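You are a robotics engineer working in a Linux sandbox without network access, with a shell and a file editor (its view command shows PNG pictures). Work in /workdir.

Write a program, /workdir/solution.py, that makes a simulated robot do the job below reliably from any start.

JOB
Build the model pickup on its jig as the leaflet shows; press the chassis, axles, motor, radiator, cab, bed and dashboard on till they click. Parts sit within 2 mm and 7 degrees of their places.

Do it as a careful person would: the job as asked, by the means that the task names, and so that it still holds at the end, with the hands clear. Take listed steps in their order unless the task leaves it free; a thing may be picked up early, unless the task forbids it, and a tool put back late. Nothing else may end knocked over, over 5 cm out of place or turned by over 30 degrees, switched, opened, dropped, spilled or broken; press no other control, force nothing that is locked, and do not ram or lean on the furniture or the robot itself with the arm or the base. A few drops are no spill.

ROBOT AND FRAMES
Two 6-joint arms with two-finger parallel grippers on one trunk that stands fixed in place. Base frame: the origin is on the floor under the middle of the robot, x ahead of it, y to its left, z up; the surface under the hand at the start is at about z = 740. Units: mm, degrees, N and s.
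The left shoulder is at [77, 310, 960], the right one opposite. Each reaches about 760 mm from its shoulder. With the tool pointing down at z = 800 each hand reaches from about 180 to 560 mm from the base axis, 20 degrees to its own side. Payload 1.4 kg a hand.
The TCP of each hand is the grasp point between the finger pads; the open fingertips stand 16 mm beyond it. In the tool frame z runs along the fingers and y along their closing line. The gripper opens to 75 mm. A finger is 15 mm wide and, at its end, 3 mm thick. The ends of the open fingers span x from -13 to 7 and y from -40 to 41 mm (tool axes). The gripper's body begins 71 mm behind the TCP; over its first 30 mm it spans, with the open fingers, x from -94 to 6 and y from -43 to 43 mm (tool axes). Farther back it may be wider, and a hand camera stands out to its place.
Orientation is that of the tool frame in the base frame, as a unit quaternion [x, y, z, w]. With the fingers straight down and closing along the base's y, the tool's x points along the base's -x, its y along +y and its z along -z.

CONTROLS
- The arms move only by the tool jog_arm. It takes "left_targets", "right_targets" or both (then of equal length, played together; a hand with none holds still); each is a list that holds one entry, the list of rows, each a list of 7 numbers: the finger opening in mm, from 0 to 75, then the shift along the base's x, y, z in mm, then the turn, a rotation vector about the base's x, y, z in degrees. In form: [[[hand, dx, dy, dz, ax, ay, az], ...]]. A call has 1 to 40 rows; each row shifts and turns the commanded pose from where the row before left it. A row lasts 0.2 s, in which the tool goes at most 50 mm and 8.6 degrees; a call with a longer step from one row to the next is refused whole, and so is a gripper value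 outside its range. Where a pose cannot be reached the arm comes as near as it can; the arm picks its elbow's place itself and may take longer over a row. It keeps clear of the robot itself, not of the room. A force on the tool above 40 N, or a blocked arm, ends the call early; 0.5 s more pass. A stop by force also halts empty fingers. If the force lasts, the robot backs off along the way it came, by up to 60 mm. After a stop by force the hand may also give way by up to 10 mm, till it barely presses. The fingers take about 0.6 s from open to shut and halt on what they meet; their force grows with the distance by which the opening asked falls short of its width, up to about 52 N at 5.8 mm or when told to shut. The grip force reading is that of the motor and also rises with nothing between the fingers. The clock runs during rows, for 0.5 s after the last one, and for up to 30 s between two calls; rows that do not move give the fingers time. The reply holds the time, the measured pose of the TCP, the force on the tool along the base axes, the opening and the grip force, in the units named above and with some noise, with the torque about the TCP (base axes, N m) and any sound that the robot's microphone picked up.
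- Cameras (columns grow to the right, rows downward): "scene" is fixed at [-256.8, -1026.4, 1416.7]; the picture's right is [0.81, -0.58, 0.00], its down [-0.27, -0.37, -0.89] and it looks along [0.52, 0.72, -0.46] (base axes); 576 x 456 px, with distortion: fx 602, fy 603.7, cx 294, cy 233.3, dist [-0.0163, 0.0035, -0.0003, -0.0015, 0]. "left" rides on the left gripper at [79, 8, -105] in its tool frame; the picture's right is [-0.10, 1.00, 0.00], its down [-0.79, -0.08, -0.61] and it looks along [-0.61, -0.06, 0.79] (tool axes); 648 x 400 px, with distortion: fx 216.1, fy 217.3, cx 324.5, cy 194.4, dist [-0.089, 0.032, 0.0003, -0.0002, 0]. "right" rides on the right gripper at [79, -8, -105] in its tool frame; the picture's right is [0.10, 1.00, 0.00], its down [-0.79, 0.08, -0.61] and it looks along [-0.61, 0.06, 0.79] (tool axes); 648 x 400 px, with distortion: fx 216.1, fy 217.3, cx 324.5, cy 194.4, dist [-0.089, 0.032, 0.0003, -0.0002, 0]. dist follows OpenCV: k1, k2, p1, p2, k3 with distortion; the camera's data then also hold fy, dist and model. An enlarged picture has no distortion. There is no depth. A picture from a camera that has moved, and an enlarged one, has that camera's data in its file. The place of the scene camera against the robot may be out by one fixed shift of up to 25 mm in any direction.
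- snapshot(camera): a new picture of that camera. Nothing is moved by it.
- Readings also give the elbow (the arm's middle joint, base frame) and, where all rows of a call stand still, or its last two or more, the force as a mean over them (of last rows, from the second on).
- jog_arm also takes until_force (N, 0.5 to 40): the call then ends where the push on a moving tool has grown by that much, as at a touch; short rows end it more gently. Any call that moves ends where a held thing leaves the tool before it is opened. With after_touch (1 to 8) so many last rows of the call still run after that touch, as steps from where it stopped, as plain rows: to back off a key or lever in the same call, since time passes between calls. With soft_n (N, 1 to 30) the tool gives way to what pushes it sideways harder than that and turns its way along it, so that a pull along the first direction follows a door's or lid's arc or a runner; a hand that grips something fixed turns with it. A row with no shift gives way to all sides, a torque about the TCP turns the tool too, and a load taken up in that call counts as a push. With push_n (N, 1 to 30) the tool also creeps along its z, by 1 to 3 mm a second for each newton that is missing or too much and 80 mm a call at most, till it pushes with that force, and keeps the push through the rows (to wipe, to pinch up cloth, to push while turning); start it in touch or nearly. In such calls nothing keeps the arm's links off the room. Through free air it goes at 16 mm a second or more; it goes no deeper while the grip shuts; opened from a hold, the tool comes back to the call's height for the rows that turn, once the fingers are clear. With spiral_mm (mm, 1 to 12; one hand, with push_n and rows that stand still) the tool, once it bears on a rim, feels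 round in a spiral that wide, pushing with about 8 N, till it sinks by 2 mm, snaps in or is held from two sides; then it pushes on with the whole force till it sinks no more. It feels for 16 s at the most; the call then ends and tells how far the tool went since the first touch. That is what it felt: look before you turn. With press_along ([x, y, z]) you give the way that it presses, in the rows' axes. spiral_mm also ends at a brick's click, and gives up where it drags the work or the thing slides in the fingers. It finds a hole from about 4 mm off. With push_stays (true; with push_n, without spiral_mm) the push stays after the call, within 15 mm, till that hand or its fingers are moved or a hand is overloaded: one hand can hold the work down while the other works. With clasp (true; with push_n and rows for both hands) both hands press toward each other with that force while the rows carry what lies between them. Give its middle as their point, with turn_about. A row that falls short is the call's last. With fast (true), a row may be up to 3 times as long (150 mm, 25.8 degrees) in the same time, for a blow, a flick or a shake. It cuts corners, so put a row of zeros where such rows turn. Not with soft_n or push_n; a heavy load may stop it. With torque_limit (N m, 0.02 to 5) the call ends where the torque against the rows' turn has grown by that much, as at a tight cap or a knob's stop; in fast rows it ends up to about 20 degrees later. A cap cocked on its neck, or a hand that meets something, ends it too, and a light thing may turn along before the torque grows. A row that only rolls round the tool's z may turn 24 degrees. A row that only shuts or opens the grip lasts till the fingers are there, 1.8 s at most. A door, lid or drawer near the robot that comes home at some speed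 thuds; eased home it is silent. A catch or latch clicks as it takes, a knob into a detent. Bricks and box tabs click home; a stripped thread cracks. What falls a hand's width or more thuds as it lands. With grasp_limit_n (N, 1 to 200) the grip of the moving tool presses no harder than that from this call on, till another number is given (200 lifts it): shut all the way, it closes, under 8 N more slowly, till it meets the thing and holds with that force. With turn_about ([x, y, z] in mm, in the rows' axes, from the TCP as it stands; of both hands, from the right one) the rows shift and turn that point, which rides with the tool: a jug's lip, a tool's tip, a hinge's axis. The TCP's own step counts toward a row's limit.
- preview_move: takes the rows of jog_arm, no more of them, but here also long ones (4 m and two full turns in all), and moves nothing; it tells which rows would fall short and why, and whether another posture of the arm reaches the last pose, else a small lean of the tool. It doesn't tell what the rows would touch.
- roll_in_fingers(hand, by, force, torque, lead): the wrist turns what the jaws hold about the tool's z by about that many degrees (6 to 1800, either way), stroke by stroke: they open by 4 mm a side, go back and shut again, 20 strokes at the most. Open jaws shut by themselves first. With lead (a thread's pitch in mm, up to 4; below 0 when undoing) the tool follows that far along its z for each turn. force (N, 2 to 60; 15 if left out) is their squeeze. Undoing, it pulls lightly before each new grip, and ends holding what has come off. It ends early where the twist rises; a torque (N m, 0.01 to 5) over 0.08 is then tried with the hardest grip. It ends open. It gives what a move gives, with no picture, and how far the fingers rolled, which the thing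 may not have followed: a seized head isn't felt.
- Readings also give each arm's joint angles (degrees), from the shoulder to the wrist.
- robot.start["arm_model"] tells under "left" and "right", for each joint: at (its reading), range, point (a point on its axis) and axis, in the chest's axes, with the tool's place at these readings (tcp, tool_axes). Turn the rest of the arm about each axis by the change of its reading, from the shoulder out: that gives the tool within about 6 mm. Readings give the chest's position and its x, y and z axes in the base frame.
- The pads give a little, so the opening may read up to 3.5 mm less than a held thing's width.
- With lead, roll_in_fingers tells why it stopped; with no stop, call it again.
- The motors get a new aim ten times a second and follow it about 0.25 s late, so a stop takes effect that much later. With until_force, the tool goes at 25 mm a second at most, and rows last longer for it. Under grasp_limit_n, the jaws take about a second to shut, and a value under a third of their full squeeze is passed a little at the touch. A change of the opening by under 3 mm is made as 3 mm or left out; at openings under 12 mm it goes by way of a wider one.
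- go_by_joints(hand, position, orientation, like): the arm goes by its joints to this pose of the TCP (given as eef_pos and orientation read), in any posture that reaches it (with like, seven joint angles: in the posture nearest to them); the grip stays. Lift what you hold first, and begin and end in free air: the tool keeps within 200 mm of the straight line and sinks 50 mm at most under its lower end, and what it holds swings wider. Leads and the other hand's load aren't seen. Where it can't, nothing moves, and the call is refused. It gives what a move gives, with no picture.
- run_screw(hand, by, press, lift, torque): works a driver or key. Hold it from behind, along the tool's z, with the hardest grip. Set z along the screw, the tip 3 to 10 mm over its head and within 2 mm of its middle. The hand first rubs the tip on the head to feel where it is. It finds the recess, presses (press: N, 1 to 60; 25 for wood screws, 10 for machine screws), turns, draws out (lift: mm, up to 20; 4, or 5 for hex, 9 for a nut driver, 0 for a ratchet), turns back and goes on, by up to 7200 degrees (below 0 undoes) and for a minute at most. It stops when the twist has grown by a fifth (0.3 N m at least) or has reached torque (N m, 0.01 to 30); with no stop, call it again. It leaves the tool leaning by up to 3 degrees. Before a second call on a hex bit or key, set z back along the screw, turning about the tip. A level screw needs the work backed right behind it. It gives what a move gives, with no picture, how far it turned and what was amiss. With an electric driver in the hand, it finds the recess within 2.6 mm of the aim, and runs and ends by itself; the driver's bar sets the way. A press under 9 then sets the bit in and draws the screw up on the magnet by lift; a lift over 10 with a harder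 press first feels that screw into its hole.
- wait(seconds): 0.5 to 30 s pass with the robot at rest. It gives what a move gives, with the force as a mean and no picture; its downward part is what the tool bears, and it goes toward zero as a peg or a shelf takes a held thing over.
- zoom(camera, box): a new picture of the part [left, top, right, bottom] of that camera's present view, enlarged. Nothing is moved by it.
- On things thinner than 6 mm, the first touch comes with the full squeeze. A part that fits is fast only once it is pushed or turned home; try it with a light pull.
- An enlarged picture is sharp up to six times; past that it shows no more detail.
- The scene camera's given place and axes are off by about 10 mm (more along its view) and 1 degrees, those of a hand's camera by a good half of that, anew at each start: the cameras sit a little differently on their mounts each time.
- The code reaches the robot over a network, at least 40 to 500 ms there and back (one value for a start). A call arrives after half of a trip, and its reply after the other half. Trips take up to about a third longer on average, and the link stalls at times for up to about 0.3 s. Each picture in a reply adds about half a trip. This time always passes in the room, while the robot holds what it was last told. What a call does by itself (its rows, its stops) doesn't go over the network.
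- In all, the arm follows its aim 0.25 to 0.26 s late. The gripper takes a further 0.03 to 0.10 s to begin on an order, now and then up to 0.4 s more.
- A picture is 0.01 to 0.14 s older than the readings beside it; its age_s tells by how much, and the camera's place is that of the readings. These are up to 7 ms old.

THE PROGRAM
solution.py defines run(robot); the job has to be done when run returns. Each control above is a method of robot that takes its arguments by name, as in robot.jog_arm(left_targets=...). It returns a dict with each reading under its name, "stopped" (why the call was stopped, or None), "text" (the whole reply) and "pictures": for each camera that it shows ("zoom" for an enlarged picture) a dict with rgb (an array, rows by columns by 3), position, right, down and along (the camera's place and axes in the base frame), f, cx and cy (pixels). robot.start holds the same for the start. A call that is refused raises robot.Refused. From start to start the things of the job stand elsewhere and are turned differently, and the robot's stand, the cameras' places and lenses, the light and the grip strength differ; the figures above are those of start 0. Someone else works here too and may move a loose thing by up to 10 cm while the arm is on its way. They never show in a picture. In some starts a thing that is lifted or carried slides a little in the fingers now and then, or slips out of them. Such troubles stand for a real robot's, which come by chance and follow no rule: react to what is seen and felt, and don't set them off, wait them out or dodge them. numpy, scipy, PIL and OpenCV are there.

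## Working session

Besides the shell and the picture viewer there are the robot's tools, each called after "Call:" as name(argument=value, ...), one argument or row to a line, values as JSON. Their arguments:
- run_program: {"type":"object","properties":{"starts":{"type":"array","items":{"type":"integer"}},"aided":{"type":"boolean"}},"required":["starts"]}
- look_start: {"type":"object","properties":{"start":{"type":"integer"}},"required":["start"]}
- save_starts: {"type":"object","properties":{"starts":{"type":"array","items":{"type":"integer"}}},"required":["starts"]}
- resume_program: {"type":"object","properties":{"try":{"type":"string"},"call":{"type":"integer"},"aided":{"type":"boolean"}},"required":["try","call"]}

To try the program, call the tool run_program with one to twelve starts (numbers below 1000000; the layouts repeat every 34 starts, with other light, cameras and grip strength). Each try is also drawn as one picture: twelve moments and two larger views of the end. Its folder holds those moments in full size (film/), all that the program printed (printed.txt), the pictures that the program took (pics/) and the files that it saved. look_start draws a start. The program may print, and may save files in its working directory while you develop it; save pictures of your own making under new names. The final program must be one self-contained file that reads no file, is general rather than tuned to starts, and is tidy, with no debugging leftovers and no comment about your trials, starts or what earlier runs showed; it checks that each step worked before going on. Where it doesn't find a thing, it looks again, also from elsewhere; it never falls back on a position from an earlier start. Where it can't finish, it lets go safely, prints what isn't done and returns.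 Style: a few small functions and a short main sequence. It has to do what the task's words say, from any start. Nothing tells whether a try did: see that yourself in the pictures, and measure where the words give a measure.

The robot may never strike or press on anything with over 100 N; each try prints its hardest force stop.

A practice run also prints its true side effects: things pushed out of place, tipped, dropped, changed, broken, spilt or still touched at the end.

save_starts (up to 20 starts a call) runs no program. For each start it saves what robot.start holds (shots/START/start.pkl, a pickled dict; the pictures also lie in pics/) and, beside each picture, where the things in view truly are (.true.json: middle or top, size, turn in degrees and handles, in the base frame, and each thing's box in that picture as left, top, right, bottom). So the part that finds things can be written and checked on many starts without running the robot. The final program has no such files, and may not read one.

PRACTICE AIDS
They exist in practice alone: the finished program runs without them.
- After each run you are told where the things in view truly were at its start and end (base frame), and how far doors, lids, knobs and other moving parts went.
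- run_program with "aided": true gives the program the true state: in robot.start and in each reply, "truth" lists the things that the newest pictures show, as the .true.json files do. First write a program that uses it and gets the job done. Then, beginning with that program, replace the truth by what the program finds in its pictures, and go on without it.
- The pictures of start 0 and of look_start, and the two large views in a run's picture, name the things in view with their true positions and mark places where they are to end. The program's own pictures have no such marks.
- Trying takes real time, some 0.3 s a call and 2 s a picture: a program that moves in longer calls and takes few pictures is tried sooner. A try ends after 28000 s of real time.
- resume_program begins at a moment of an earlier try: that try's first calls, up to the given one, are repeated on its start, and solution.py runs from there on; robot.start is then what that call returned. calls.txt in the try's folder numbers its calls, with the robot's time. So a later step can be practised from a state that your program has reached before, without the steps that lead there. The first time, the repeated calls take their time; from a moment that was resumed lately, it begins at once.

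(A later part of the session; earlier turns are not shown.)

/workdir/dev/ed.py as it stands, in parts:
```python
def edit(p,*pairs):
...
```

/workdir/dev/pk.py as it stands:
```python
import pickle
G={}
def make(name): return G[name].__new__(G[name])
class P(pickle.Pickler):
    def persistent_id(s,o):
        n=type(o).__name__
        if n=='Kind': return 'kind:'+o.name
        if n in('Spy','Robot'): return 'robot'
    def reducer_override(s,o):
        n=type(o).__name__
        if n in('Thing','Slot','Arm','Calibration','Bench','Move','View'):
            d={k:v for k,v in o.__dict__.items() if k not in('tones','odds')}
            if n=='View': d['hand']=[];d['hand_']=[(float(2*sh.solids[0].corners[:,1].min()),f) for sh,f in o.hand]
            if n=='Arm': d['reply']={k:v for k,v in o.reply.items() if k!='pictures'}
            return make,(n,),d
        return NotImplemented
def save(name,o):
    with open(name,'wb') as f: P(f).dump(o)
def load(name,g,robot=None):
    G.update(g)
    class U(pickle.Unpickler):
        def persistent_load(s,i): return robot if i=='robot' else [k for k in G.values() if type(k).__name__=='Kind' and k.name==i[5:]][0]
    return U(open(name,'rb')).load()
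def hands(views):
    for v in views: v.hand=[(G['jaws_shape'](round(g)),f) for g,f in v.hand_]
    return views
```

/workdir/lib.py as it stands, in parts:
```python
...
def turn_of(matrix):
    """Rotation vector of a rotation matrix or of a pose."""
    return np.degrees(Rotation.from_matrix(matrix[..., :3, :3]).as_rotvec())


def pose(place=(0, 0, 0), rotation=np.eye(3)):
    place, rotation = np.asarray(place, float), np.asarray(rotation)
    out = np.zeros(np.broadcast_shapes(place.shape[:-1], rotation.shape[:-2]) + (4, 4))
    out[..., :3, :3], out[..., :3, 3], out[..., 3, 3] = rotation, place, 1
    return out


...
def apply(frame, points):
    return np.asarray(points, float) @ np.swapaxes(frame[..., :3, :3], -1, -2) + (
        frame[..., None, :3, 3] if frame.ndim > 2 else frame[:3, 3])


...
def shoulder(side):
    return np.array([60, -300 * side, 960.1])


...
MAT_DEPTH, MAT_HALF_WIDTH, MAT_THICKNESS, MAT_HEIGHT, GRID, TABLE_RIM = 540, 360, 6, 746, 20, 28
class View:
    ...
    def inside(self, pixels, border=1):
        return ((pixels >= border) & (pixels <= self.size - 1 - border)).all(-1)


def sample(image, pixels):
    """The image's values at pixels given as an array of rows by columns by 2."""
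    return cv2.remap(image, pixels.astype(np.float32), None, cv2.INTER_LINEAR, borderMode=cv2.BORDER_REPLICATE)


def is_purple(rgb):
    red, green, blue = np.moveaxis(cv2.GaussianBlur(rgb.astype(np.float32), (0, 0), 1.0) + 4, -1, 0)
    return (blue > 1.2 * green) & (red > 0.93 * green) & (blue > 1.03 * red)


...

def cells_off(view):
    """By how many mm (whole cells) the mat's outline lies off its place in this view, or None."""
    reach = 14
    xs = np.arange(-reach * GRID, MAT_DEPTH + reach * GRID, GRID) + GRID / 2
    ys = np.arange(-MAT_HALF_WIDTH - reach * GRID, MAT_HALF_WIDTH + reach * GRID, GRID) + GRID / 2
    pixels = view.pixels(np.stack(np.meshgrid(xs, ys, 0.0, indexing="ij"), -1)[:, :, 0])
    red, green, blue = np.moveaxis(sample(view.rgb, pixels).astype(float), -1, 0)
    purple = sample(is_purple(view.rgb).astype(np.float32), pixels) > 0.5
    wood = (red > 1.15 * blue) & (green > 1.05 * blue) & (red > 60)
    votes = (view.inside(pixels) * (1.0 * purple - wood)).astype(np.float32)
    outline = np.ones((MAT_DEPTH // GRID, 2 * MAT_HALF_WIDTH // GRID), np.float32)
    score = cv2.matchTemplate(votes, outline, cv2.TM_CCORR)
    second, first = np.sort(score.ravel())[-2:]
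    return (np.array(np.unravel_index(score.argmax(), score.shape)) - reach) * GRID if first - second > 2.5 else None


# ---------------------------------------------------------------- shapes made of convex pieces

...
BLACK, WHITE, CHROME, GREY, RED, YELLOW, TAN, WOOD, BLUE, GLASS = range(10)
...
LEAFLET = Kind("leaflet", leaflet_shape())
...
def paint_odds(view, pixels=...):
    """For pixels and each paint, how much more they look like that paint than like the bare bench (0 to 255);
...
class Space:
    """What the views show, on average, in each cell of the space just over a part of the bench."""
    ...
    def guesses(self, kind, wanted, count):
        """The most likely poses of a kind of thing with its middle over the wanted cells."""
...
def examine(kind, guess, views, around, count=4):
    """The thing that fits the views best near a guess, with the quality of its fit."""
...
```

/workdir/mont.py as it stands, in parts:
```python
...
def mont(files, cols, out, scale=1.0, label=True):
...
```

```bash
cd /workdir && cat src/12*
```

```text
# ---------------------------------------------------------------- looking closely

FAIR, POOR = 0.45, 0.4


def close_up(arm, view, shape, frame):
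    """An enlarged picture of a shape, from where the view was just taken."""
    return arm.enlarge(view, view.pixels(apply(frame, shape.outline + 8 * unit(shape.outline - shape.middle))))


def look_closely(bench, thing, count):
    """Wide and enlarged pictures of a thing from so many sides, taken by the nearer arm if it can."""
    wide, close = [], []
    for arm in sorted(bench.arms, key=lambda arm: norm(apply(arm.calibration.base, shoulder(arm.side)) - thing.middle)):
        for distance in (140, 200):
            tools = bench.vantages(arm, [thing.middle], distance + thing.kind.shape.radius) if len(wide) < count else ()
            for _ in range(count - len(wide) if len(tools) else 0):
                view = bench.go_and_look(arm, tools, thing.samples, wide, bench.around(thing))
                if view:
                    wide.append(view)
                    close.append(close_up(arm, view, thing.kind.shape, thing.pose))
    return wide + close


def inspect(bench, thing, count=2):
    """Makes sure how a thing lies, also if it has shifted a little; tells whether it is there."""
    kind = thing.kind
    others = [other for other in bench.things if other is not thing and (other.kind, kind) != (RACK, WHEEL)]
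    for _ in range(3):
        views, middle, reach = look_closely(bench, thing, count), thing.middle[:2].round(), 50 + round(kind.shape.radius)
        space = Space(views, middle - reach, middle + reach)
        wanted = space.unexplained(others) & (norm(space.places - middle, axis=-1) < 40)
        guesses = [thing.pose] + [guess for _, guess in space.guesses(kind, wanted, 3)]
        guesses += [stepped(kind.shape, guess, np.r_[0, 0, 0, 180 * Z]) for guess in guesses if kind is not WHEEL]
        found = [examine(kind, guess, views, bench.around(thing), count) for guess in guesses]
        best = max(found, key=lambda one: one.evidence - 99 * any(clash(one, other) for other in others))
        if best.quality < FAIR:
            return False
        shift, thing.pose, thing.quality = norm(best.middle - thing.middle), best.pose, best.quality
        if shift < 8:
            return True
    return False


def locate(bench, kind, near):
    """The thing of a kind, not yet built in, that lies nearest to a place. It has just been seen closely."""
    for _ in range(5):
        things = [thing for thing in bench.all_of(kind) if not thing.built_in]
        if not things:
            take_stock(bench)
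            continue
        thing = min(things, key=lambda thing: norm(thing.middle - near))
        if inspect(bench, thing, 2 if thing.loose else 4):
            return thing
        bench.things.remove(thing)
        look_around(bench, thing.middle)
    raise Mishap(f"no {kind.name} is to be seen")


def in_axes(frame, *sigmas):
    """A doubt given along a frame's axes, in those of the world."""
    axes = np.kron(np.eye(2), frame[:3, :3])
    return axes @ doubt(*sigmas) @ axes.T


def fit_here(bench, arm, view, thing, spread):
    """Fits a thing to an enlargement of the view just taken; gives its pose and the share of its edges found."""
    close = close_up(arm, view, thing.kind.shape, thing.pose)
    return fit(thing.kind.shape, thing.pose, [close], spread, bench.around(thing))[::2]


def see_load(bench, arm, view, sigmas, slip):
    """Finds the load in the fingers, with doubts along the tool's axes. Its pose there is taken over if it
    has changed by more than the slip, in mm or in two degrees."""
    load, shape = arm.load, arm.load.kind.shape
    load.pose = arm.tool @ arm.held
    views = [close_up(arm, view, shape, load.pose)]
    frame, _, support = fit(shape, load.pose, views, in_axes(arm.tool, *sigmas), bench.around(load))
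    wider, _, wider_support = fit(shape, load.pose, views, in_axes(arm.tool, 4, 0.5, 4, 1, 10, 1), bench.around(load))
    if wider_support > support + 0.06:
        frame, support = wider, wider_support
    if support < POOR:
        raise Mishap("it has shifted in the fingers")
    step = step_to(load.pose @ pose(shape.middle), frame @ pose(shape.middle))
    if max(norm(step[:3]), norm(step[3:]) / 2) > slip:
        arm.hold(load, inv(arm.tool) @ frame)


def fit_truck(bench, guess, views, reach):
    """Fits the jig with all that is on it, flat on the mat; gives its pose and the share of its edges found."""
    truck = bench.truck
    group = Group([(thing.kind.shape, inv(truck[0].pose) @ thing.pose) for thing in truck])
    return fit(group, guess, views, doubt(reach, reach, 0.05, 0.02, 0.02, reach / 2), bench.around(*truck))[::2]


def see_truck(bench, arm, view, slot):
    """Makes sure that the jig still stands where it stood, or follows it if it has slid a little."""
    close = arm.enlarge(view, view.pixels(apply(slot.place, 60 * np.array([X, Y, -X, -Y]))))
    frame, support = fit_truck(bench, slot.jig.pose, [close], 2)
    if support < POOR:
        bench.truck_lost = True
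        raise Mishap("the jig has moved")
    trust = 1 if norm(step_to(slot.place, frame @ slot.on_jig)[:3]) > 1 else 0.5
    bench.move_truck(moved(slot.jig.pose, trust * step_to(slot.jig.pose, frame)))


def find_truck(bench):
    """Finds the jig anew, with the parts on it."""
    jig = bench.truck[0]
    low, high = jig.middle[:2].round() - 220, jig.middle[:2].round() + 220
    views = look_over(bench, low, high, 3, ())
    space = Space(views, low, high)
    guesses = [jig.pose] + [guess @ flip for _, guess in space.guesses(JIG, space.seen, 3) for flip in TWO_WAYS]
    fits = [fit_truck(bench, guess, best_views(views, Thing(JIG, guess).samples, 4), 4) for guess in guesses]
    frame, support = max(fits, key=lambda found: np.nan_to_num(found[1]))
    if not support > FAIR:
        raise Mishap("the jig is not to be seen")
    bench.move_truck(frame)
    bench.move_truck(fit_truck(bench, jig.pose, look_closely(bench, jig, 4), 1)[0])
    bench.truck_lost = False


# ---------------------------------------------------------------- handling parts

SLIDING = 1.5, 0.2, 1.5, 0.3, 3, 0.3


def let_go(arm, opening):
    """Opens the fingers and draws them back."""
    if arm.load:
        arm.release()
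    arm.grip(opening)
    arm.straight(arm.tool @ pose(-STAND_OFF * Z), stride=10)


def pick(bench, move):
    """Takes a part up."""
    arm, part = move.arm, move.part
    part.pose, arm.opening = move.source, move.openings[0]
    bench.travel(arm, part.pose @ move.grip @ pose(-STAND_OFF * Z))
    frame, support = fit_here(bench, arm, arm.look(), part, doubt(1, 1, 0.3, 0.5, 0.5, 1))
    if support < POOR or norm(frame[:3, 3] - part.pose[:3, 3]) > 3:
        raise Mishap("it is no longer where it was")
    part.pose, tool = frame, frame @ move.grip
    try:
        arm.straight(tool @ pose(-5 * Z), stride=8, rest=2)
        if not arm.creep(tool, -tool[:3, 2], 1, 1.2):
            raise Mishap("the fingers met something")
        arm.grip(0)
        if abs(arm.gap - move.width + 1) > 3:
            raise Mishap("the fingers did not close on it as they should")
        arm.hold(part, moved(pose(), step_to(pose(), inv(arm.tool) @ tool) * (1, 0, 1, 0, 1, 0)) @ inv(move.grip))
        see_load(bench, arm, arm.look(), (0.4, 0.8, 0.4, 0.7, 0.7, 1), 0)
    except Mishap:
        let_go(arm, move.openings[0])
        raise
    arm.straight(moved(arm.tool, LIFT * Z))


def set_down(bench, arm, tool, opening):
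    """Leaves the load on the mat, with the tool in about a pose."""
    part = arm.load
    bench.travel(arm, moved(tool, LIFT * Z))
    try:
        see_load(bench, arm, arm.look(), SLIDING, 1.5)
    except Mishap:
        tool = moved(tool, 5 * Z)
    else:
        tool = moved(tool, -min(room_below(part.kind.shape.outline, tool @ arm.held), room_below(hand_shape(opening).outline, tool) - 1) * Z)
    arm.straight(moved(tool, 5 * Z), stride=8, rest=2)
    arm.creep(tool, Z, 2, 1.2)
    let_go(arm, opening)
    part.pose = settled(part.kind, part.pose)


def settled(kind, frame):
    """The pose in which a part comes to rest when it is let go in this one."""
    rests = np.array([rest for rest, _ in kind.rests])[:, None] @ kind.turns
    up = max(rests[..., 2, :3].reshape(-1, 3), key=lambda up: up @ frame[2, :3])
    frame = stepped(kind.shape, frame, np.r_[0, 0, 0, Rotation.align_vectors([Z], [frame[:3, :3] @ up])[0].as_rotvec(degrees=True)])
    return moved(frame, -room_below(kind.shape.outline, frame) * Z)


class Push:
    """A push against a slot's way, from the tool's present pose. It is to bring a point that rides with the tool to a goal."""

    def __init__(self, arm, slot, rider, goal):
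        self.arm, self.slot, self.rider, self.goal = arm, slot, rider, goal
        self.lead, self.clicks, self.force = arm.lead, arm.clicks, 0
        self.end = moved(arm.tool, -self.height * slot.way)

    @property
    def off(self):
        return apply(self.arm.tool, self.rider) - self.goal

    @property
    def height(self):
        """How far there is to go; the readings tell less by what the links bend."""
        return self.off @ self.slot.way + FLEX * self.force

    def aim(self, height, force=0, stride=8, sway=(0 * Z,)):
        """Aims so that the tool, held up at a height, pushes with a force, while it sways through some offsets."""
        postures = self.arm.joints(moved(self.end, (height - FLEX * force) * self.slot.way + np.array(sway))) + self.lead
        self.arm.through([self.arm.pushing(q, -force * self.slot.way, self.goal) for q in postures], stride=stride)
        self.force = force
        self.slot.clicked |= self.slot.clicks and self.arm.clicks > self.clicks

    def seek(self, tips):
        """Rubs a part over the tips of its pegs, steering it toward them; tells whether it slid on."""
        way, force = self.slot.way, self.slot.forces[0]
        circle = self.slot.around(np.arange(9) * 60) * np.c_[[0.5, 1, 1, 1, 1, 1, 1, 0.5, 0]]
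        self.aim(tips - 1.5, stride=2)
        self.aim(tips - 1.5, force, stride=4)
        for radius in (3, 4) if way[2] > 0.5 else (2.5, 3, 3.5, 4, 4.5):
            if tips - 2.7 < self.height < tips + 3:
                self.end = moved(self.end, -0.8 * (self.off - way * (self.off @ way)))
                self.aim(tips - 1.5, force, 6, radius * circle)
        return self.height <= tips - 2.7

    def press(self):
        """Pushes harder step by step, till the part clicks or has gone as far as it can."""
        for force in self.slot.forces[1:]:
            if not self.slot.clicked and norm(self.arm.force) < 35 and self.height > -3:
                self.aim(min(self.height, 3), force)

    def ease(self):
        self.arm.straight(moved(self.arm.tool, FLEX * self.force * self.slot.way))


def enter(arm, slot, target):
    """Brings the load from before its slot onto the pegs and presses it home; tells whether it went on."""
    def tool_at(height):
        return moved(target, height * slot.way) @ inv(arm.held)

    arm.straight(tool_at(LIFT - 4), stride=5)
    arm.creep(tool_at(LIFT - 8), slot.way, 1, 2)
    arm.look()
    arm.creep(tool_at(slot.depth + 2), slot.way, 0.55, 2)
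    push = Push(arm, slot, arm.held[:3, 3], target[:3, 3])
    entered = push.seek(slot.depth)
    if entered:
        push.press()
    push.ease()
    if not entered:
        arm.straight(tool_at(LIFT), stride=8)
    return entered


def mount(bench, slot, move):
    """Puts the load into its slot."""
    arm, part, turned = move.arm, move.part, inv(slot.place) @ move.target
    bench.travel(arm, moved(move.target, LIFT * slot.way) @ inv(arm.held))
    for k, offset in enumerate(np.r_[np.zeros((2, 3)), slot.around(np.arange(6) * 140)]):
        view = arm.look()
        see_load(bench, arm, view, SLIDING, 0 if k else 1.5)
        see_truck(bench, arm, view, slot)
        slid = step_to(pose(), arm.held @ move.grip)
        if norm(slid[:3]) > 5 or norm(slid[3:]) > 10:
            raise Mishap("it has slid in the fingers")
        if enter(arm, slot, moved(slot.place @ turned, offset)):
            let_go(arm, move.openings[1])
            slot.part, part.pose, part.built_in = part, slot.place @ turned, True
            return
    raise Mishap("it does not go onto its pegs")


def press_home(bench, slot):
    """Presses the part in a slot with the shut fingertips."""
    arm, tool = plan_press(bench, slot)
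    if abs(arm.tool[2, 3] - tool[2, 3]) < 60:
        bench.travel(arm, moved(arm.tool, 30 * Z))
    arm.opening = 0
    bench.travel(arm, moved(tool, 25 * slot.way))
    arm.look()
    arm.straight(moved(tool, 12 * slot.way), stride=8)
    arm.creep(moved(tool, 7 * slot.way), slot.way, 1.5, 2)
    spot = apply(slot.place, slot.spot)
    push = Push(arm, slot, apply(inv(tool), spot), spot)
    push.aim(-1, stride=3)
    push.press()
    push.ease()
    slot.presses += 1
    arm.straight(moved(tool, 25 * slot.way), stride=10)


def height_in(bench, slot):
    """How far the part in a slot stands proud. If it is out of the slot, it counts as loose again."""
    part, along = slot.part, abs(slot.way)
    spread = doubt(*(0.4 + 2 * along), 1.5, 1.5, 1.5)
    arm = min(bench.arms, key=lambda arm: norm(arm.tool[:3, 3] - part.middle))
    frame, support = part.pose, 0
    if norm(arm.tool[:3, 3] - part.middle) < 120:
        view = arm.look()
        see_truck(bench, arm, view, slot)
        frame, support = fit_here(bench, arm, view, part, spread)
    step = step_to(part.pose, frame)
    if not (support > FAIR and norm(step[:3]) < 1.3):
        views = look_closely(bench, part, 3)
        frame, _, support = fit(part.kind.shape, part.pose, views[len(views) // 2:], spread + doubt(1.5, 1.5, 1.5, 3, 3, 3), bench.around(part))
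        step = step_to(part.pose, frame)
    height = step[:3] @ slot.way
    tilt = norm(np.cross(step[3:], slot.way) if part.kind is WHEEL else step[3:])
    if support < POOR or height > slot.depth - 1.5 or norm(step[:3] - height * slot.way) > 2.5 or tilt > 10:
        slot.part, part.pose, part.built_in = None, frame, False
        raise Mishap("it is not in its place")
    return height


# ---------------------------------------------------------------- the job

def carry(bench, move, slot=None):
    """Makes a move, into the slot if one is given. If it fails, the part is put back."""
    arm = move.arm
    try:
        pick(bench, move)
        if slot:
            mount(bench, slot, move)
        else:
            set_down(bench, arm, move.target @ move.grip, move.openings[1])
    except Mishap:
        bench.failed_moves.append(move)
        if arm.load:
            set_down(bench, arm, plan_put_back(bench, move), move.openings[0])
        raise


def make_room(bench, part, slot):
    """Sets aside a loose part that stands in the way of another, or of its slot."""
    def distance(other):
        return min(room_from([other], thing.samples).min() for thing in (part, Thing(part.kind, slot.place)))

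    near = sorted((other for other in bench.things if other.loose and other is not part and distance(other) < 110), key=distance)
    near.sort(key=lambda other: plan(bench, part, slot.place @ part.kind.turns, slot.way, [other]) is None)
    for other in near:
        move = inspect(bench, other) and plan(bench, other, resting_poses(bench, other))
        if move:
            return carry(bench, move)
    raise Mishap("the fingers find no way to take it")


def advance(bench, slot):
    """Does the next thing that it takes to fill a slot; tells whether its part is home."""
    if bench.truck_lost:
        find_truck(bench)
    elif slot.part is None:
        part = locate(bench, slot.kind, slot.place[:3, 3])
        move = plan(bench, part, slot.place @ slot.kind.turns, slot.way)
        if move:
            carry(bench, move, slot if move.last else None)
        else:
            make_room(bench, part, slot)
    elif slot.clicked or height_in(bench, slot) < 1.4 and (not slot.clicks or slot.presses >= 3):
        return True
    else:
        press_home(bench, slot)
    return False


def fill(bench, slot):
    """Gets a part home in a slot, coping with what goes wrong on the way; tells whether it is."""
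    for _ in range(14):
        try:
            if advance(bench, slot):
                return True
        except Mishap as mishap:
            print(f"{slot.kind.name}: {mishap}")
    return False


def build(bench):
    """Builds the pickup; gives the slots that are not filled."""
    take_stock(bench, get_bearings(bench))
    jig = locate(bench, JIG, 0)
    jig.pose = settled(JIG, jig.pose)
    slots = leaflet_steps(jig)
    for k, slot in enumerate(slots):
        if not fill(bench, slot):
            return slots[k:]
    return [slot for slot in slots if not fill(bench, slot)]


def run(robot):
    bench = Bench([Arm(robot, "right"), Arm(robot, "left")])
    try:
        undone = ", ".join(slot.kind.name for slot in build(bench))
        print(f"Not built in: {undone}." if undone else "The pickup is built.")
        for arm in bench.arms:
            bench.park(arm)
    except Mishap as mishap:
        print(f"The pickup is not built: {mishap}.")
```

```bash
cd /workdir && cat dev/h.py dev/st.py dev/ed.py build.py mont.py; ls dev
```

```text
import sys,time,json,traceback,os
sys.path.insert(0,'/workdir/dev')
import pk
np.set_printoptions(precision=1,suppress=True,linewidth=250)
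ARG=json.load(open('/workdir/dev/arg.json'))
def LOG(*a):
    with open('log.txt','a') as f: print(*a,file=f)
def odd(r): return [l for l in r['text'].splitlines() if not l.startswith(('left_','right_','clock','chest','left joints','right joints','stops so far'))]
class Spy:
    def __init__(s,robot): s.r=robot;s.start=robot.start;s.Refused=robot.Refused;s.n=0;s.clock=0
    def __getattr__(s,k):
        f=getattr(s.r,k)
        def g(*a,**kw):
            s.n+=1
            try: r=f(*a,**kw)
            except s.Refused as e: LOG('  !! refused',s.n,k,str(e)[:200]);raise
            s.clock=r.get('clock',s.clock)
            o=[l for l in odd(r) if k not in('snapshot','zoom') or 'heard' in l]
            if o and o!=['heard: snap']: LOG('  !!',s.n,k,sys._getframe(4).f_code.co_name,' | '.join(o)[:330])
            return r
        return g
def overlay(view,things,gamma=0.75,col=(0,255,0)):
    im=(255*(view.rgb[...,::-1]/255)**gamma).astype(np.uint8).copy()
    for k,(shape,frame) in enumerate(things):
        e=shape.seen_edges(apply(inv(frame),view.camera[:3,3]));P=apply(frame,e[:,:3])
        ok=in_sight(view,P,[t for j,t in enumerate(things) if j!=k]);T=e[:,4:7]@frame[:3,:3].T*e[:,3:4]*0.22
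        for a,b in zip(view.pixels(P-T)[ok],view.pixels(P+T)[ok]):
            cv2.line(im,tuple((a*16).round().astype(int).tolist()),tuple((b*16).round().astype(int).tolist()),col,1,cv2.LINE_AA,4)
    return np.ascontiguousarray(im[::-1,::-1])
SHOTS=[0]
def show(tag,views,things,text='',keep=None):
    os.makedirs('o',exist_ok=True);name='%03d_%s'%(SHOTS[0],tag.replace(' ','_'));SHOTS[0]+=1
    for k,view in enumerate(views):
        im=overlay(view,things)
        for c,w in(((0,0,0),3),((0,255,255),1)): cv2.putText(im,name+' '+text,(3,14),0,.5,c,w)
        cv2.imwrite('o/%s_%d.jpg'%(name,k),im)
    pk.save('o/'+name+'.pkl',(views,[f for _,f in things],keep));return SHOTS[0]-1
def kind_of(shape): return ([k for k in [JIG,RACK,LEAFLET]+PARTS if k.shape is shape]+[JIG])[0]
def describe(T): return '%d/%d'%(round(np.degrees(np.arctan2(-T[1,0],-T[0,0]))),round(np.degrees(np.arccos(-T[2,2].clip(-1,1)))))
def wrap(name,owner=None):
    def deco(f):
        old=getattr(owner,name) if owner else globals()[name]
        def new(*a,**k): return f(old,*a,**k)
        setattr(owner,name,new) if owner else globals().__setitem__(name,new)
    return deco
LAST={}
def caller(skip=('new','_','fit_here','fit_truck','<genexpr>','<listcomp>')):
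    f=sys._getframe(1)
    while f.f_code.co_name in skip: f=f.f_back
    return f.f_code.co_name
@wrap('fit')
def _(old,shape,guess,views,spread,around=()):
    r=old(shape,guess,views,spread,around);who=caller()
    if who=='see_load' and spread[:3,:3].trace()>30 and not r[2]>LAST['q']+.06: return r
    LAST['q']=r[2]
    if who!='examine':
        d=step_to(guess@pose(shape.middle),r[0]@pose(shape.middle));t='q%.2f %s'%(r[2],d.round(1))+(' at slot %s'%step_to(LAST['slot'].place,r[0]@LAST['slot'].on_jig)[:2] if who=='see_truck' else '')
        n=show(who+'_'+kind_of(shape).name,views,[(shape,r[0])],t,(guess,spread,[(kind_of(s),f) for s,f in around]));LOG('    fit',n,who,t,'' if views[0].sure else 'UNSURE')
    return r
@wrap('look_closely')
def _(old,*a): LAST['close']=old(*a);return LAST['close']
@wrap('look_over')
def _(old,*a): LAST['over']=old(*a);return LAST['over']
@wrap('inspect')
def _(old,bench,part,*a):
    was=part.pose;t=time.time();r=old(bench,part,*a);V=LAST['close']
    n=show('inspect_'+part.kind.name,V[len(V)//2:],[(part.kind.shape,part.pose)],'q%.2f'%part.quality,(V,bench.things,bench.things.index(part),was))
    LOG('  inspect',n,part.kind.name,r,'q%.2f'%part.quality,part.middle,'up%.2f'%part.pose[2,2],step_to(was,part.pose).round(1),'%d views %.0fs'%(len(V)//2,time.time()-t),'' if all(v.sure for v in V) else 'UNSURE');return r
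def stock(old,bench,*a):
    t=time.time();was=list(bench.things);old(bench,*a);SHOTS[0]+=1;pk.save('stock%03d.pkl'%SHOTS[0],(LAST.pop('over'),bench,was))
    LOG('  stock',SHOTS[0],old.__name__,'%.0fs'%(time.time()-t),'missing',[k.name for k in bench.missing(PARTS)],'clutter',len(bench.clutter),'; '.join('%s q%d (%d,%d)%s'%(t.kind.name,100*t.quality,*t.middle[:2],'' if t.pose[2,2]>.99 else ' up%.2f'%t.pose[2,2]) for t in bench.things if t not in was))
wrap('take_stock')(stock);wrap('look_around')(stock)
@wrap('find_things')
def _(old,space,views,missing,known):
    r=old(space,views,missing,known)
    if LEAFLET in missing:
        pk.save('bearings.pkl',views);LOG('  bearings',len(views),'views; leaflet',[(t.pose[:3,3],turn_of(t.pose),round(t.quality,2)) for t in r])
    return r
@wrap('plan')
def _(old,bench,part,*a):
    t=time.time();m=old(bench,part,*a)
    LOG('  plan',part.kind.name,'NONE' if m is None else '%s w%.1f o%s %s>%s %s m%.0f,%.0f'%(m.arm.name,m.width,[round(o-m.width) for o in m.openings],describe(m.source@m.grip),describe(m.target@m.grip),'last' if m.last else 'regrip %s'%m.target[:2,3],m.arm.margin(m.source@m.grip),m.arm.margin(m.target@m.grip)),'%.1fs'%(time.time()-t));return m
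@wrap('creep',Arm)
def _(old,a,goal,way,*tol):
    n=a.robot.n;r=old(a,goal,way,*tol);LOG('    creep',caller(),a.robot.n-n,step_to(goal,a.tool)[:3],r);return r
@wrap('aim',Push)
def _(old,p,depth,force=0,*a,**k):
    old(p,depth,force,*a,**k);LAST.setdefault('push',[]).append('F%d:%.1f/%.0f%s(%.1f,%.1f)'%(force,p.height,p.arm.force@p.slot.way,'*'*p.slot.clicked,*np.delete(p.off,abs(p.slot.way).argmax())))
    if ARG.get('peek') and p.arm.load: peek(p.arm,p.slot)
def peek(a,slot):
    v=a.look();b=LAST['b'];L=a.load;L.pose=a.tool@a.held;c=a.enlarge(v,v.pixels(apply(slot.place,40*np.array([X,Y,-X,-Y]))))
    n=show('peek',[c],[(L.kind.shape,L.pose)]+[(t.kind.shape,t.pose) for t in b.truck],str(step_to(slot.place,L.pose)[:3]));LOG('      peek',n,step_to(slot.place,L.pose)[:3],'lead',a.lead.round(2))
@wrap('ease',Push)
def _(old,p): old(p);LOG('    push',caller(),p.arm.robot.n,' '.join(LAST.pop('push')))
@wrap('pick')
def _(old,b,m): old(b,m);LOG('    picked',m.arm.robot.n,'gap',m.arm.gap,'held',step_to(pose(),m.arm.held@m.grip))
@wrap('advance')
def _(old,b,slot):
    LAST['slot']=slot;LAST['b']=b;a=b.arms[0];pk.save('s%04d.pkl'%a.robot.n,(b,LAST['slots'],a.robot.n,SHOTS[0]))
    try: return old(b,slot)
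    except Mishap as e:
        LOG('  MISHAP',a.robot.n,e,[f.name for f in traceback.extract_tb(e.__traceback__) if f.name not in('_','new')][1:]);LAST['bad']=LAST.get('bad',0)+1
        if LAST['bad']>ARG.get('bad',5): LOG('GIVE UP');raise SystemExit
        raise
@wrap('fill')
def _(old,b,slot):
    a=b.arms[0];k=LAST['slots'].index(slot)
    if k>ARG.get('last',99): raise Mishap('dev stop')
    if not slot.clicked: LOG('STEP',k,slot.kind.name,'call',a.robot.n,'clock %.0f real %.0f'%(a.robot.clock,time.time()-LAST['t']))
    return old(b,slot)
@wrap('leaflet_steps')
def _(old,jig): LAST['slots']=old(jig);LOG('jig',jig.pose[:3,3],turn_of(jig.pose));return LAST['slots']
@wrap('run')
def _(old,robot):
    robot=Spy(robot);LAST['t']=time.time()
    if not ARG.get('state'): old(robot)
    else:
        b,slots,robot.n,SHOTS[0]=pk.load('/workdir/runs/'+ARG['state'],globals(),robot);LAST['slots']=slots
        exec(ARG.get('do',''),globals(),dict(b=b,slots=slots))
        try: print(all(fill(b,s) for s in slots if not s.part or s is [t for t in slots if t.part][-1]) and ARG.get('final') and [fill(b,s) for s in slots])
        except Mishap as e: print(e)
    import resource;LOG('END call',robot.n,'clock %.0f real %.0f cpu %.0f MB %.0f'%(robot.clock,time.time()-LAST['t'],time.process_time(),resource.getrusage(0).ru_maxrss/1024))
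"""offline: redo take_stock's search on saved views. usage: st.py run/stockNNN.pkl ..."""
import sys,time,resource;sys.path[:0]=['/workdir','/workdir/dev']
import lib,pk
from lib import *
np.set_printoptions(precision=2,suppress=True,linewidth=200)
def load(f):
    V,b,was=pk.load('/workdir/runs/'+f,vars(lib));return pk.hands(V),b,was
def line(things): return '; '.join('%s q%d (%d,%d)%s'%(t.kind.name,100*t.quality,*t.middle[:2],'' if t.pose[2,2]>.99 else ' up%.2f'%t.pose[2,2]) for t in things)
if __name__=='__main__':
    for f in sys.argv[1:]:
        V,b,was=load(f);t=time.time();old=b.things;b.things=list(was)
        lib.look_over=lambda *a:V
        take_stock(b);print(f,'%.0fs'%(time.time()-t),resource.getrusage(0).ru_maxrss>>10,'MB missing',[k.name for k in b.missing(PARTS+[JIG,RACK])],line(b.things),flush=True)
def edit(p,*pairs):
    p='/workdir/'+p;s=open(p).read()
    for a,b in pairs:
        if isinstance(a,tuple):
            i=s.index(a[0]);j=s.index(a[1],i) if a[1] else len(s);s=s[:i]+b+s[j:]
        else:
            assert s.count(a)==1,(p,a,s.count(a));s=s.replace(a,b)
    open(p,'w').write(s)
import glob,sys
src=''.join(open(f).read() for f in sorted(glob.glob('/workdir/src/*.py')))
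extra=''.join('\n\n'+open(f).read() for f in sys.argv[1:])
open('/workdir/solution.py','w').write(src+extra)
open('/workdir/lib.py','w').write(src)
import sys, cv2, numpy as np
def mont(files, cols, out, scale=1.0, label=True):
    ims=[cv2.imread(f) if isinstance(f,str) else f for f in files]
    if scale!=1: ims=[cv2.resize(i,None,fx=scale,fy=scale,interpolation=cv2.INTER_AREA if scale<1 else cv2.INTER_CUBIC) for i in ims]
    h=max(i.shape[0] for i in ims); w=max(i.shape[1] for i in ims)
    rows=(len(ims)+cols-1)//cols
    o=np.zeros((rows*h,cols*w,3),np.uint8)
    for k,i in enumerate(ims):
        i=i.copy()
        if label and isinstance(files[k],str):
            t=files[k].split('/')[-1][:-4]
            cv2.putText(i,t,(3,12),0,0.45,(0,0,0),3); cv2.putText(i,t,(3,12),0,0.45,(0,255,255),1)
        o[k//cols*h:k//cols*h+i.shape[0],k%cols*w:k%cols*w+i.shape[1]]=i
    cv2.imwrite(out,o)
if __name__=='__main__':
    mont(sys.argv[4:],int(sys.argv[2]),sys.argv[1],float(sys.argv[3]))
__pycache__
a.txt
an1.py
an2.py
an3.py
arg.json
b.txt
base.py
cal2.py
cal3.py
cal4.py
calclose.py
calfit.py
cam.py
common.py
det.py
det2.py
ed.py
fitall.py
fr.py
fr2.py
fr3.py
fr4.py
grid.py
h.py
hand.py
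hand2.py
inv.py
inv0.png
inv10.png
inv15.png
inv18.png
inv3.png
inv4.png
inv5.png
inv6.png
inv7.png
inv8.png
leaf.py
parts.txt
pk.py
plan.out
plan.py
plan2.py
plan3.py
pose_axle.pkl
pose_bed.pkl
pose_bumper.pkl
pose_cab.pkl
pose_chassis.pkl
pose_dashboard.pkl
pose_jig.pkl
pose_motor.pkl
pose_rack.pkl
pose_radiator.pkl
pose_roll_bar.pkl
pose_seat.pkl
pose_tank.pkl
pose_wheel.pkl
pose_windshield.pkl
poses.pkl
sets.py
show.py
st.py
tune.py
v.py
w.py
w0.png
w4.png
w7.png
w8.png
x1.py
x10.py
x11.py
x12.py
x13.py
x14.py
x2.py
x3.py
x4.py
x5.py
x6.py
x7.py
x8.py
x9.py
```

```bash
cd /workdir && cat dev/pk.py; cat runs/039_start51/log.txt | cut -c1-300; cat > dev/b1.py <<'E'
import sys;sys.path[:0]=['/workdir','/workdir/dev']
import lib,pk
from lib import *
from mont import mont
np.set_printoptions(precision=0,suppress=True,linewidth=200)
V=pk.hands(pk.load('/workdir/runs/039_start51/bearings.pkl',vars(lib)))
for v in V[:10]: print(v.camera[:3,3],v.sure,cells_off(v))
mont([v.rgb[::-1,::-1,::-1].copy() for v in V[:10]],4,'/tmp/a.png',0.6)
E
export OMP_NUM_THREADS=1 OPENBLAS_NUM_THREADS=1; python build.py dev/h.py; python dev/b1.py
```

```text
import pickle
G={}
def make(name): return G[name].__new__(G[name])
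class P(pickle.Pickler):
    def persistent_id(s,o):
        n=type(o).__name__
        if n=='Kind': return 'kind:'+o.name
        if n in('Spy','Robot'): return 'robot'
    def reducer_override(s,o):
        n=type(o).__name__
        if n in('Thing','Slot','Arm','Calibration','Bench','Move','View'):
            d={k:v for k,v in o.__dict__.items() if k not in('tones','odds')}
            if n=='View': d['hand']=[];d['hand_']=[(float(2*sh.solids[0].corners[:,1].min()),f) for sh,f in o.hand]
            if n=='Arm': d['reply']={k:v for k,v in o.reply.items() if k!='pictures'}
            return make,(n,),d
        return NotImplemented
def save(name,o):
    with open(name,'wb') as f: P(f).dump(o)
def load(name,g,robot=None):
    G.update(g)
    class U(pickle.Unpickler):
        def persistent_load(s,i): return robot if i=='robot' else [k for k in G.values() if type(k).__name__=='Kind' and k.name==i[5:]][0]
    return U(open(name,'rb')).load()
def hands(views):
    for v in views: v.hand=[(G['jaws_shape'](round(g)),f) for g,f in v.hand_]
    return views
  bearings 10 views; leaflet []
  bearings 20 views; leaflet []
  bearings 30 views; leaflet []
END call 125 clock 160 real 77 cpu 16 MB 490
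[ 240. -163.  326.] True [0 0]
[ 291. -346.  305.] True [0 0]
[239. -41. 280.] True [0 0]
[ 282. -126.  241.] True [0 0]
[ 373. -119.  260.] True None
[ 65. 249. 339.] True [0 0]
[110. 418. 304.] True [0 0]
[ 56. 139. 287.] True [0 0]
[104. 214. 255.] True [0 0]
[185. 199. 256.] True None
```

View /tmp/a.png

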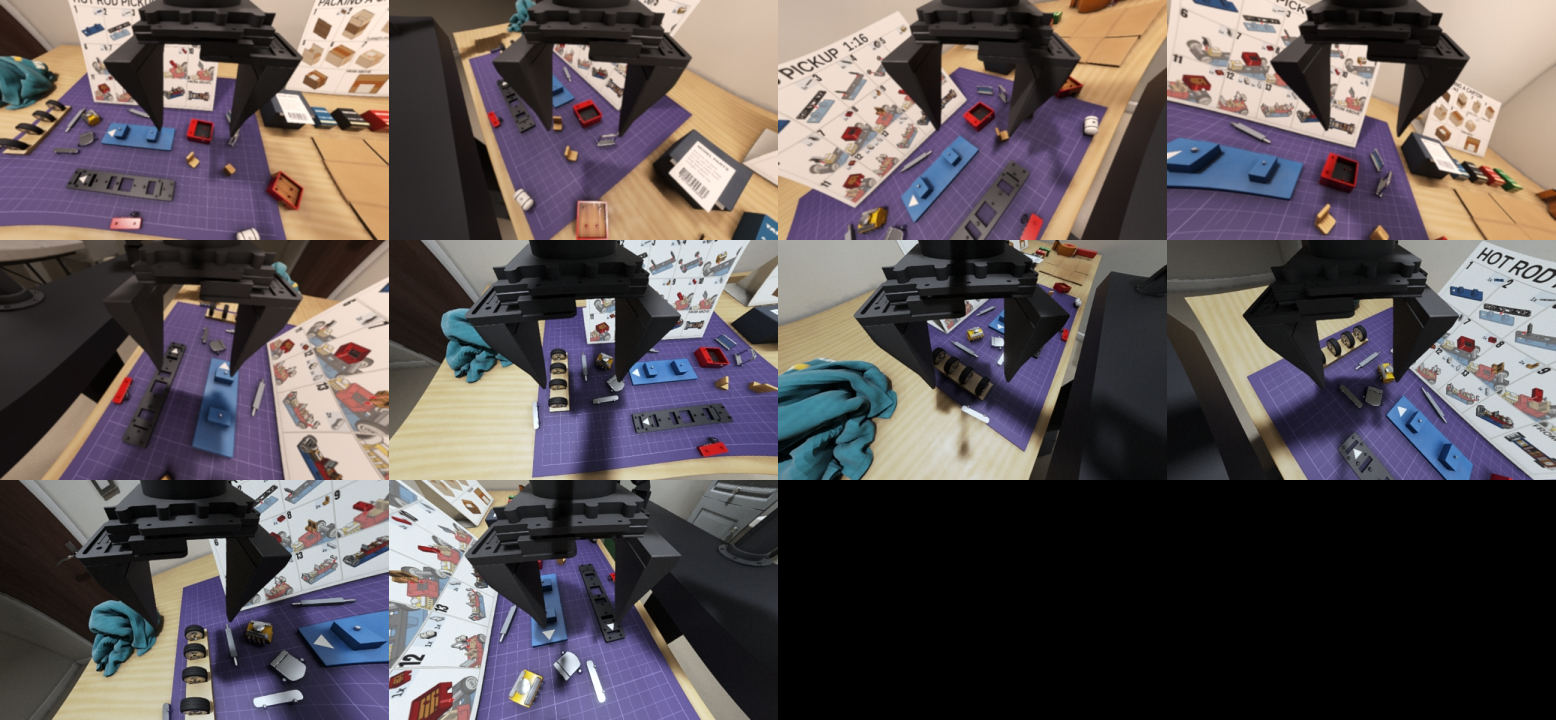

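```bash
cd /workdir && cat > /tmp/e.py <<'E'
import sys;sys.path.insert(0,'/workdir/dev')
from ed import edit
edit('src/02_views.py',(('def cells_off',None),'''def cells_off(view):
    """By how many mm (whole cells) the mat's outline lies off its place in this view, or None. Wood's colour
    speaks only against the mat's near half, as the far one is hidden by what stands on it."""
    reach = 14
    xs = np.arange(-reach * GRID, MAT_DEPTH + reach * GRID, GRID) + GRID / 2
    ys = np.arange(-MAT_HALF_WIDTH - reach * GRID, MAT_HALF_WIDTH + reach * GRID, GRID) + GRID / 2
    pixels = view.pixels(np.stack(np.meshgrid(xs, ys, 0.0, indexing="ij"), -1)[:, :, 0])
    red, green, blue = np.moveaxis(sample(view.rgb, pixels).astype(float), -1, 0)
    purple = sample(is_purple(view.rgb).astype(np.float32), pixels) > 0.5
    wood = (red > 1.15 * blue) & (green > 1.05 * blue) & (red > 60)
    whole, near = np.ones((2, MAT_DEPTH // GRID, 2 * MAT_HALF_WIDTH // GRID), np.float32)
    near[len(near) // 2:] = 0
    score = sum(cv2.matchTemplate(np.float32(votes * view.inside(pixels)), outline, cv2.TM_CCORR)
                for votes, outline in ((purple, whole), (-1 * wood, near)))
    second, first = np.sort(score.ravel())[-2:]
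    return (np.array(np.unravel_index(score.argmax(), score.shape)) - reach) * GRID if first - second > 2.5 else None
'''))
E
python /tmp/e.py; python build.py dev/h.py; cat > dev/b1.py <<'E'
import sys,glob;sys.path[:0]=['/workdir','/workdir/dev']
import lib,pk
from lib import *
np.set_printoptions(precision=0,suppress=True,linewidth=200)
for f in ['runs/039_start51/bearings.pkl']+sorted(glob.glob('runs/03[89]*/stock001.pkl')):
    V=pk.load(f,vars(lib));V=V if 'bear' in f else V[0];V=[v for v in V if v.dist.any()][:24]
    print(f[5:17],' '.join('-' if c is None else '0' if not c.any() else str(c) for c in map(cells_off,V)))
E
export OMP_NUM_THREADS=1 OPENBLAS_NUM_THREADS=1; python dev/b1.py
```

```text
039_start51/ [200   0] [200   0] [200   0] - [200   0] 0 0 0 - - [200   0] [200   0] [200   0] - [200   0] 0 0 0 - - - [200   0] [200   0] -
038_start38/ 0 0 0 - 0 0 0 0 - - 0 0 [  0 -60] 0 - 0 0 0 0 - 0 0 0 0
038_start40/ 0 0 0 - - 0 0 0 - - 0 0 - 0 0 0 0 0 0 0 0 0 0 -
038_start41/ 0 0 0 0 0 0 0 0 0 - 0 0 0 - - 0 0 0 0 0 0 0 0 0
038_start42/ 0 0 0 - - 0 0 0 0 - 0 0 0 0 - 0 - - 0 0 0 0 0 0
038_start44/ 0 0 0 - 0 0 0 0 - - 0 0 0 0 - 0 - 0 0 - 0 - 0 0
038_start48/ 0 0 0 - - 0 0 0 - 0 0 0 - 0 0 0 - 0 0 0 - 0 0 -
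038_start49/ 0 0 0 - 0 0 0 0 - 0 0 0 0 0 0 0 0 0 0 0 0 0 0 -
038_start52/ 0 0 0 - 0 0 0 0 - - 0 0 0 - - 0 0 0 0 0 - 0 0 0
039_start34/ 0 0 0 - 0 0 0 0 - - 0 - 0 0 0 - 0 0 0 0 0 0 - 0
```

```bash
cd /workdir && cat > dev/b2.py <<'E'
import sys,glob,time;sys.path[:0]=['/workdir','/workdir/dev']
import lib,pk
from lib import *
np.set_printoptions(precision=1,suppress=True,linewidth=200)
for f in sorted(glob.glob('runs/03[89]*/stock001.pkl')):
    V,b,was=pk.load(f,vars(lib));V=pk.hands(V[:10])
    sh=[apply(a.calibration.base,shoulder(a.side)) for a in b.arms]
    t=time.time();S=Space(V,(100,-350),(450,350));G=S.guesses(LEAFLET,S.seen,30)
    print(f[5:17],sh[1]-sh[0],[('%.2f'%s,int(g[0,3]),int(g[1,3]),int(turn_of(g)[2])) for s,g in G if g[0,0]>0][:3],[i for i,(s,g) in enumerate(G) if g[0,0]>0][:3])
    print('     ',[(e.pose[:2,3],round(turn_of(e.pose)[2]),round(e.quality,2)) for e in [examine(LEAFLET,g,V,[]) for s,g in [x for x in G if x[1][0,0]>0][:3]]],'%.0fs'%(time.time()-t))
E
export OMP_NUM_THREADS=1 OPENBLAS_NUM_THREADS=1; python dev/b2.py
```

```text
038_start38/ [ -0.  601.5  -2.4] [('0.91', 334, 32, 0), ('0.86', 336, 54, 0), ('0.82', 336, 80, 0)] [1, 4, 8]
      [(array([332.4,  -0.5]), 0, np.float64(0.79)), (array([332.4,  -0.4]), 0, np.float64(0.79)), (array([336.6,  27.7]), 0, np.float64(0.6))] 2s
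038_start40/ [  0.3 601.5   0.2] [('0.95', 334, 36, 0), ('0.89', 334, 66, 0), ('0.85', 340, 6, -2)] [1, 5, 7]
      [(array([331.2,   0.8]), 0, np.float64(0.88)), (array([331.3,   1.1]), 0, np.float64(0.88)), (array([331.4,   1.5]), -1, np.float64(0.87))] 2s
038_start41/ [  0.2 603.    1.6] [('0.70', 144, -429, 86), ('0.70', 184, -429, 89), ('0.68', 98, -429, 89)] [6, 7, 11]
      [(array([ 179. , -423.3]), 87, np.float64(0.09)), (array([ 179.5, -424.8]), 91, np.float64(0.13)), (array([ 142.7, -421.6]), 90, np.float64(0.06))] 2s
038_start42/ [  0.5 603.1  -0.1] [('0.93', 334, 34, 0), ('0.87', 336, 60, 0), ('0.80', 340, 4, -2)] [2, 4, 7]
      [(array([331.1,   1. ]), 0, np.float64(0.81)), (array([332.2,   0.3]), 0, np.float64(0.75)), (array([332.2,   1.2]), 0, np.float64(0.74))] 2s
038_start44/ [ -1.  599.6   0.3] [('0.97', 334, 36, 0), ('0.88', 334, 80, 0), ('0.84', 338, 2, -2)] [1, 6, 7]
      [(array([332.9,   0.1]), 0, np.float64(0.86)), (array([336. ,  30.6]), 0, np.float64(0.62)), (array([332.3,   3.3]), -1, np.float64(0.82))] 2s
038_start48/ [  0.3 597.8  -1.1] [('0.97', 334, 34, 0), ('0.92', 334, 64, 0), ('0.85', 338, 8, -2)] [1, 4, 5]
      [(array([331.4,   0.2]), 0, np.float64(0.88)), (array([331.4,   0.4]), 0, np.float64(0.88)), (array([331.3,   0.6]), 0, np.float64(0.88))] 2s
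038_start49/ [  0.5 598.2   4.4] [('0.95', 334, 34, 0), ('0.90', 334, 64, 0), ('0.84', 338, 2, -2)] [1, 3, 8]
      [(array([331.4,   0.7]), 0, np.float64(0.85)), (array([331.8,   0.8]), 0, np.float64(0.84)), (array([331.3,   0.8]), 0, np.float64(0.86))] 2s
038_start52/ [  0.5 599.3   2.7] [('0.92', 334, 34, 0), ('0.88', 336, 50, 0), ('0.84', 334, 80, 0)] [1, 3, 6]
      [(array([332.2,   1.5]), 0, np.float64(0.79)), (array([332.8,   1.6]), 0, np.float64(0.78)), (array([335.8,  28.6]), 0, np.float64(0.53))] 2s
039_start34/ [ -1.8 602.8   3.1] [('0.97', 334, 34, 0), ('0.94', 334, 56, 0), ('0.90', 334, 80, 0)] [1, 2, 4]
      [(array([331.4,   1.1]), 0, np.float64(0.83)), (array([331.4,   1. ]), 0, np.float64(0.83)), (array([332.6,   3.5]), -1, np.float64(0.77))] 2s
```

```bash
cd /workdir && cat > dev/b3.py <<'E'
import sys,glob,time;sys.path[:0]=['/workdir','/workdir/dev']
import lib,pk
from lib import *
from mont import mont
np.set_printoptions(precision=2,suppress=True,linewidth=200)
V,b,was=pk.load('runs/038_start41/stock001.pkl',vars(lib));V=pk.hands(V[:10])
S=Space(V,(100,-350),(450,350));G=S.guesses(LEAFLET,S.seen,8)
print([('%.2f'%s,int(g[0,3]),int(g[1,3]),int(turn_of(g)[2])) for s,g in G]);print([v.mat for v in V[::3]])
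ims=[v.rgb[::-1,::-1,::-1].copy() for v in (V[0],V[3],V[5],V[8])]
ims+=[cv2.cvtColor(paint_odds(v)[::-1,::-1,WHITE].astype(np.uint8),cv2.COLOR_GRAY2BGR) for v in (V[0],V[3],V[5],V[8])]
mont(ims,4,'/tmp/a.png',0.6)
E
export OMP_NUM_THREADS=1 OPENBLAS_NUM_THREADS=1; python dev/b3.py
```

```text
[('0.96', 343, 1, 178), ('0.88', 345, -33, -178), ('0.88', 345, -83, -178), ('0.86', 345, -53, -178), ('0.85', 343, 31, 178), ('0.75', 343, 75, 178), ('0.70', 144, -429, 86), ('0.70', 184, -429, 89)]
[array([4.77, 4.68, 5.06], dtype=float32), array([4.78, 4.69, 5.06], dtype=float32), array([4.82, 4.7 , 5.11], dtype=float32), array([4.84, 4.73, 5.12], dtype=float32)]
```

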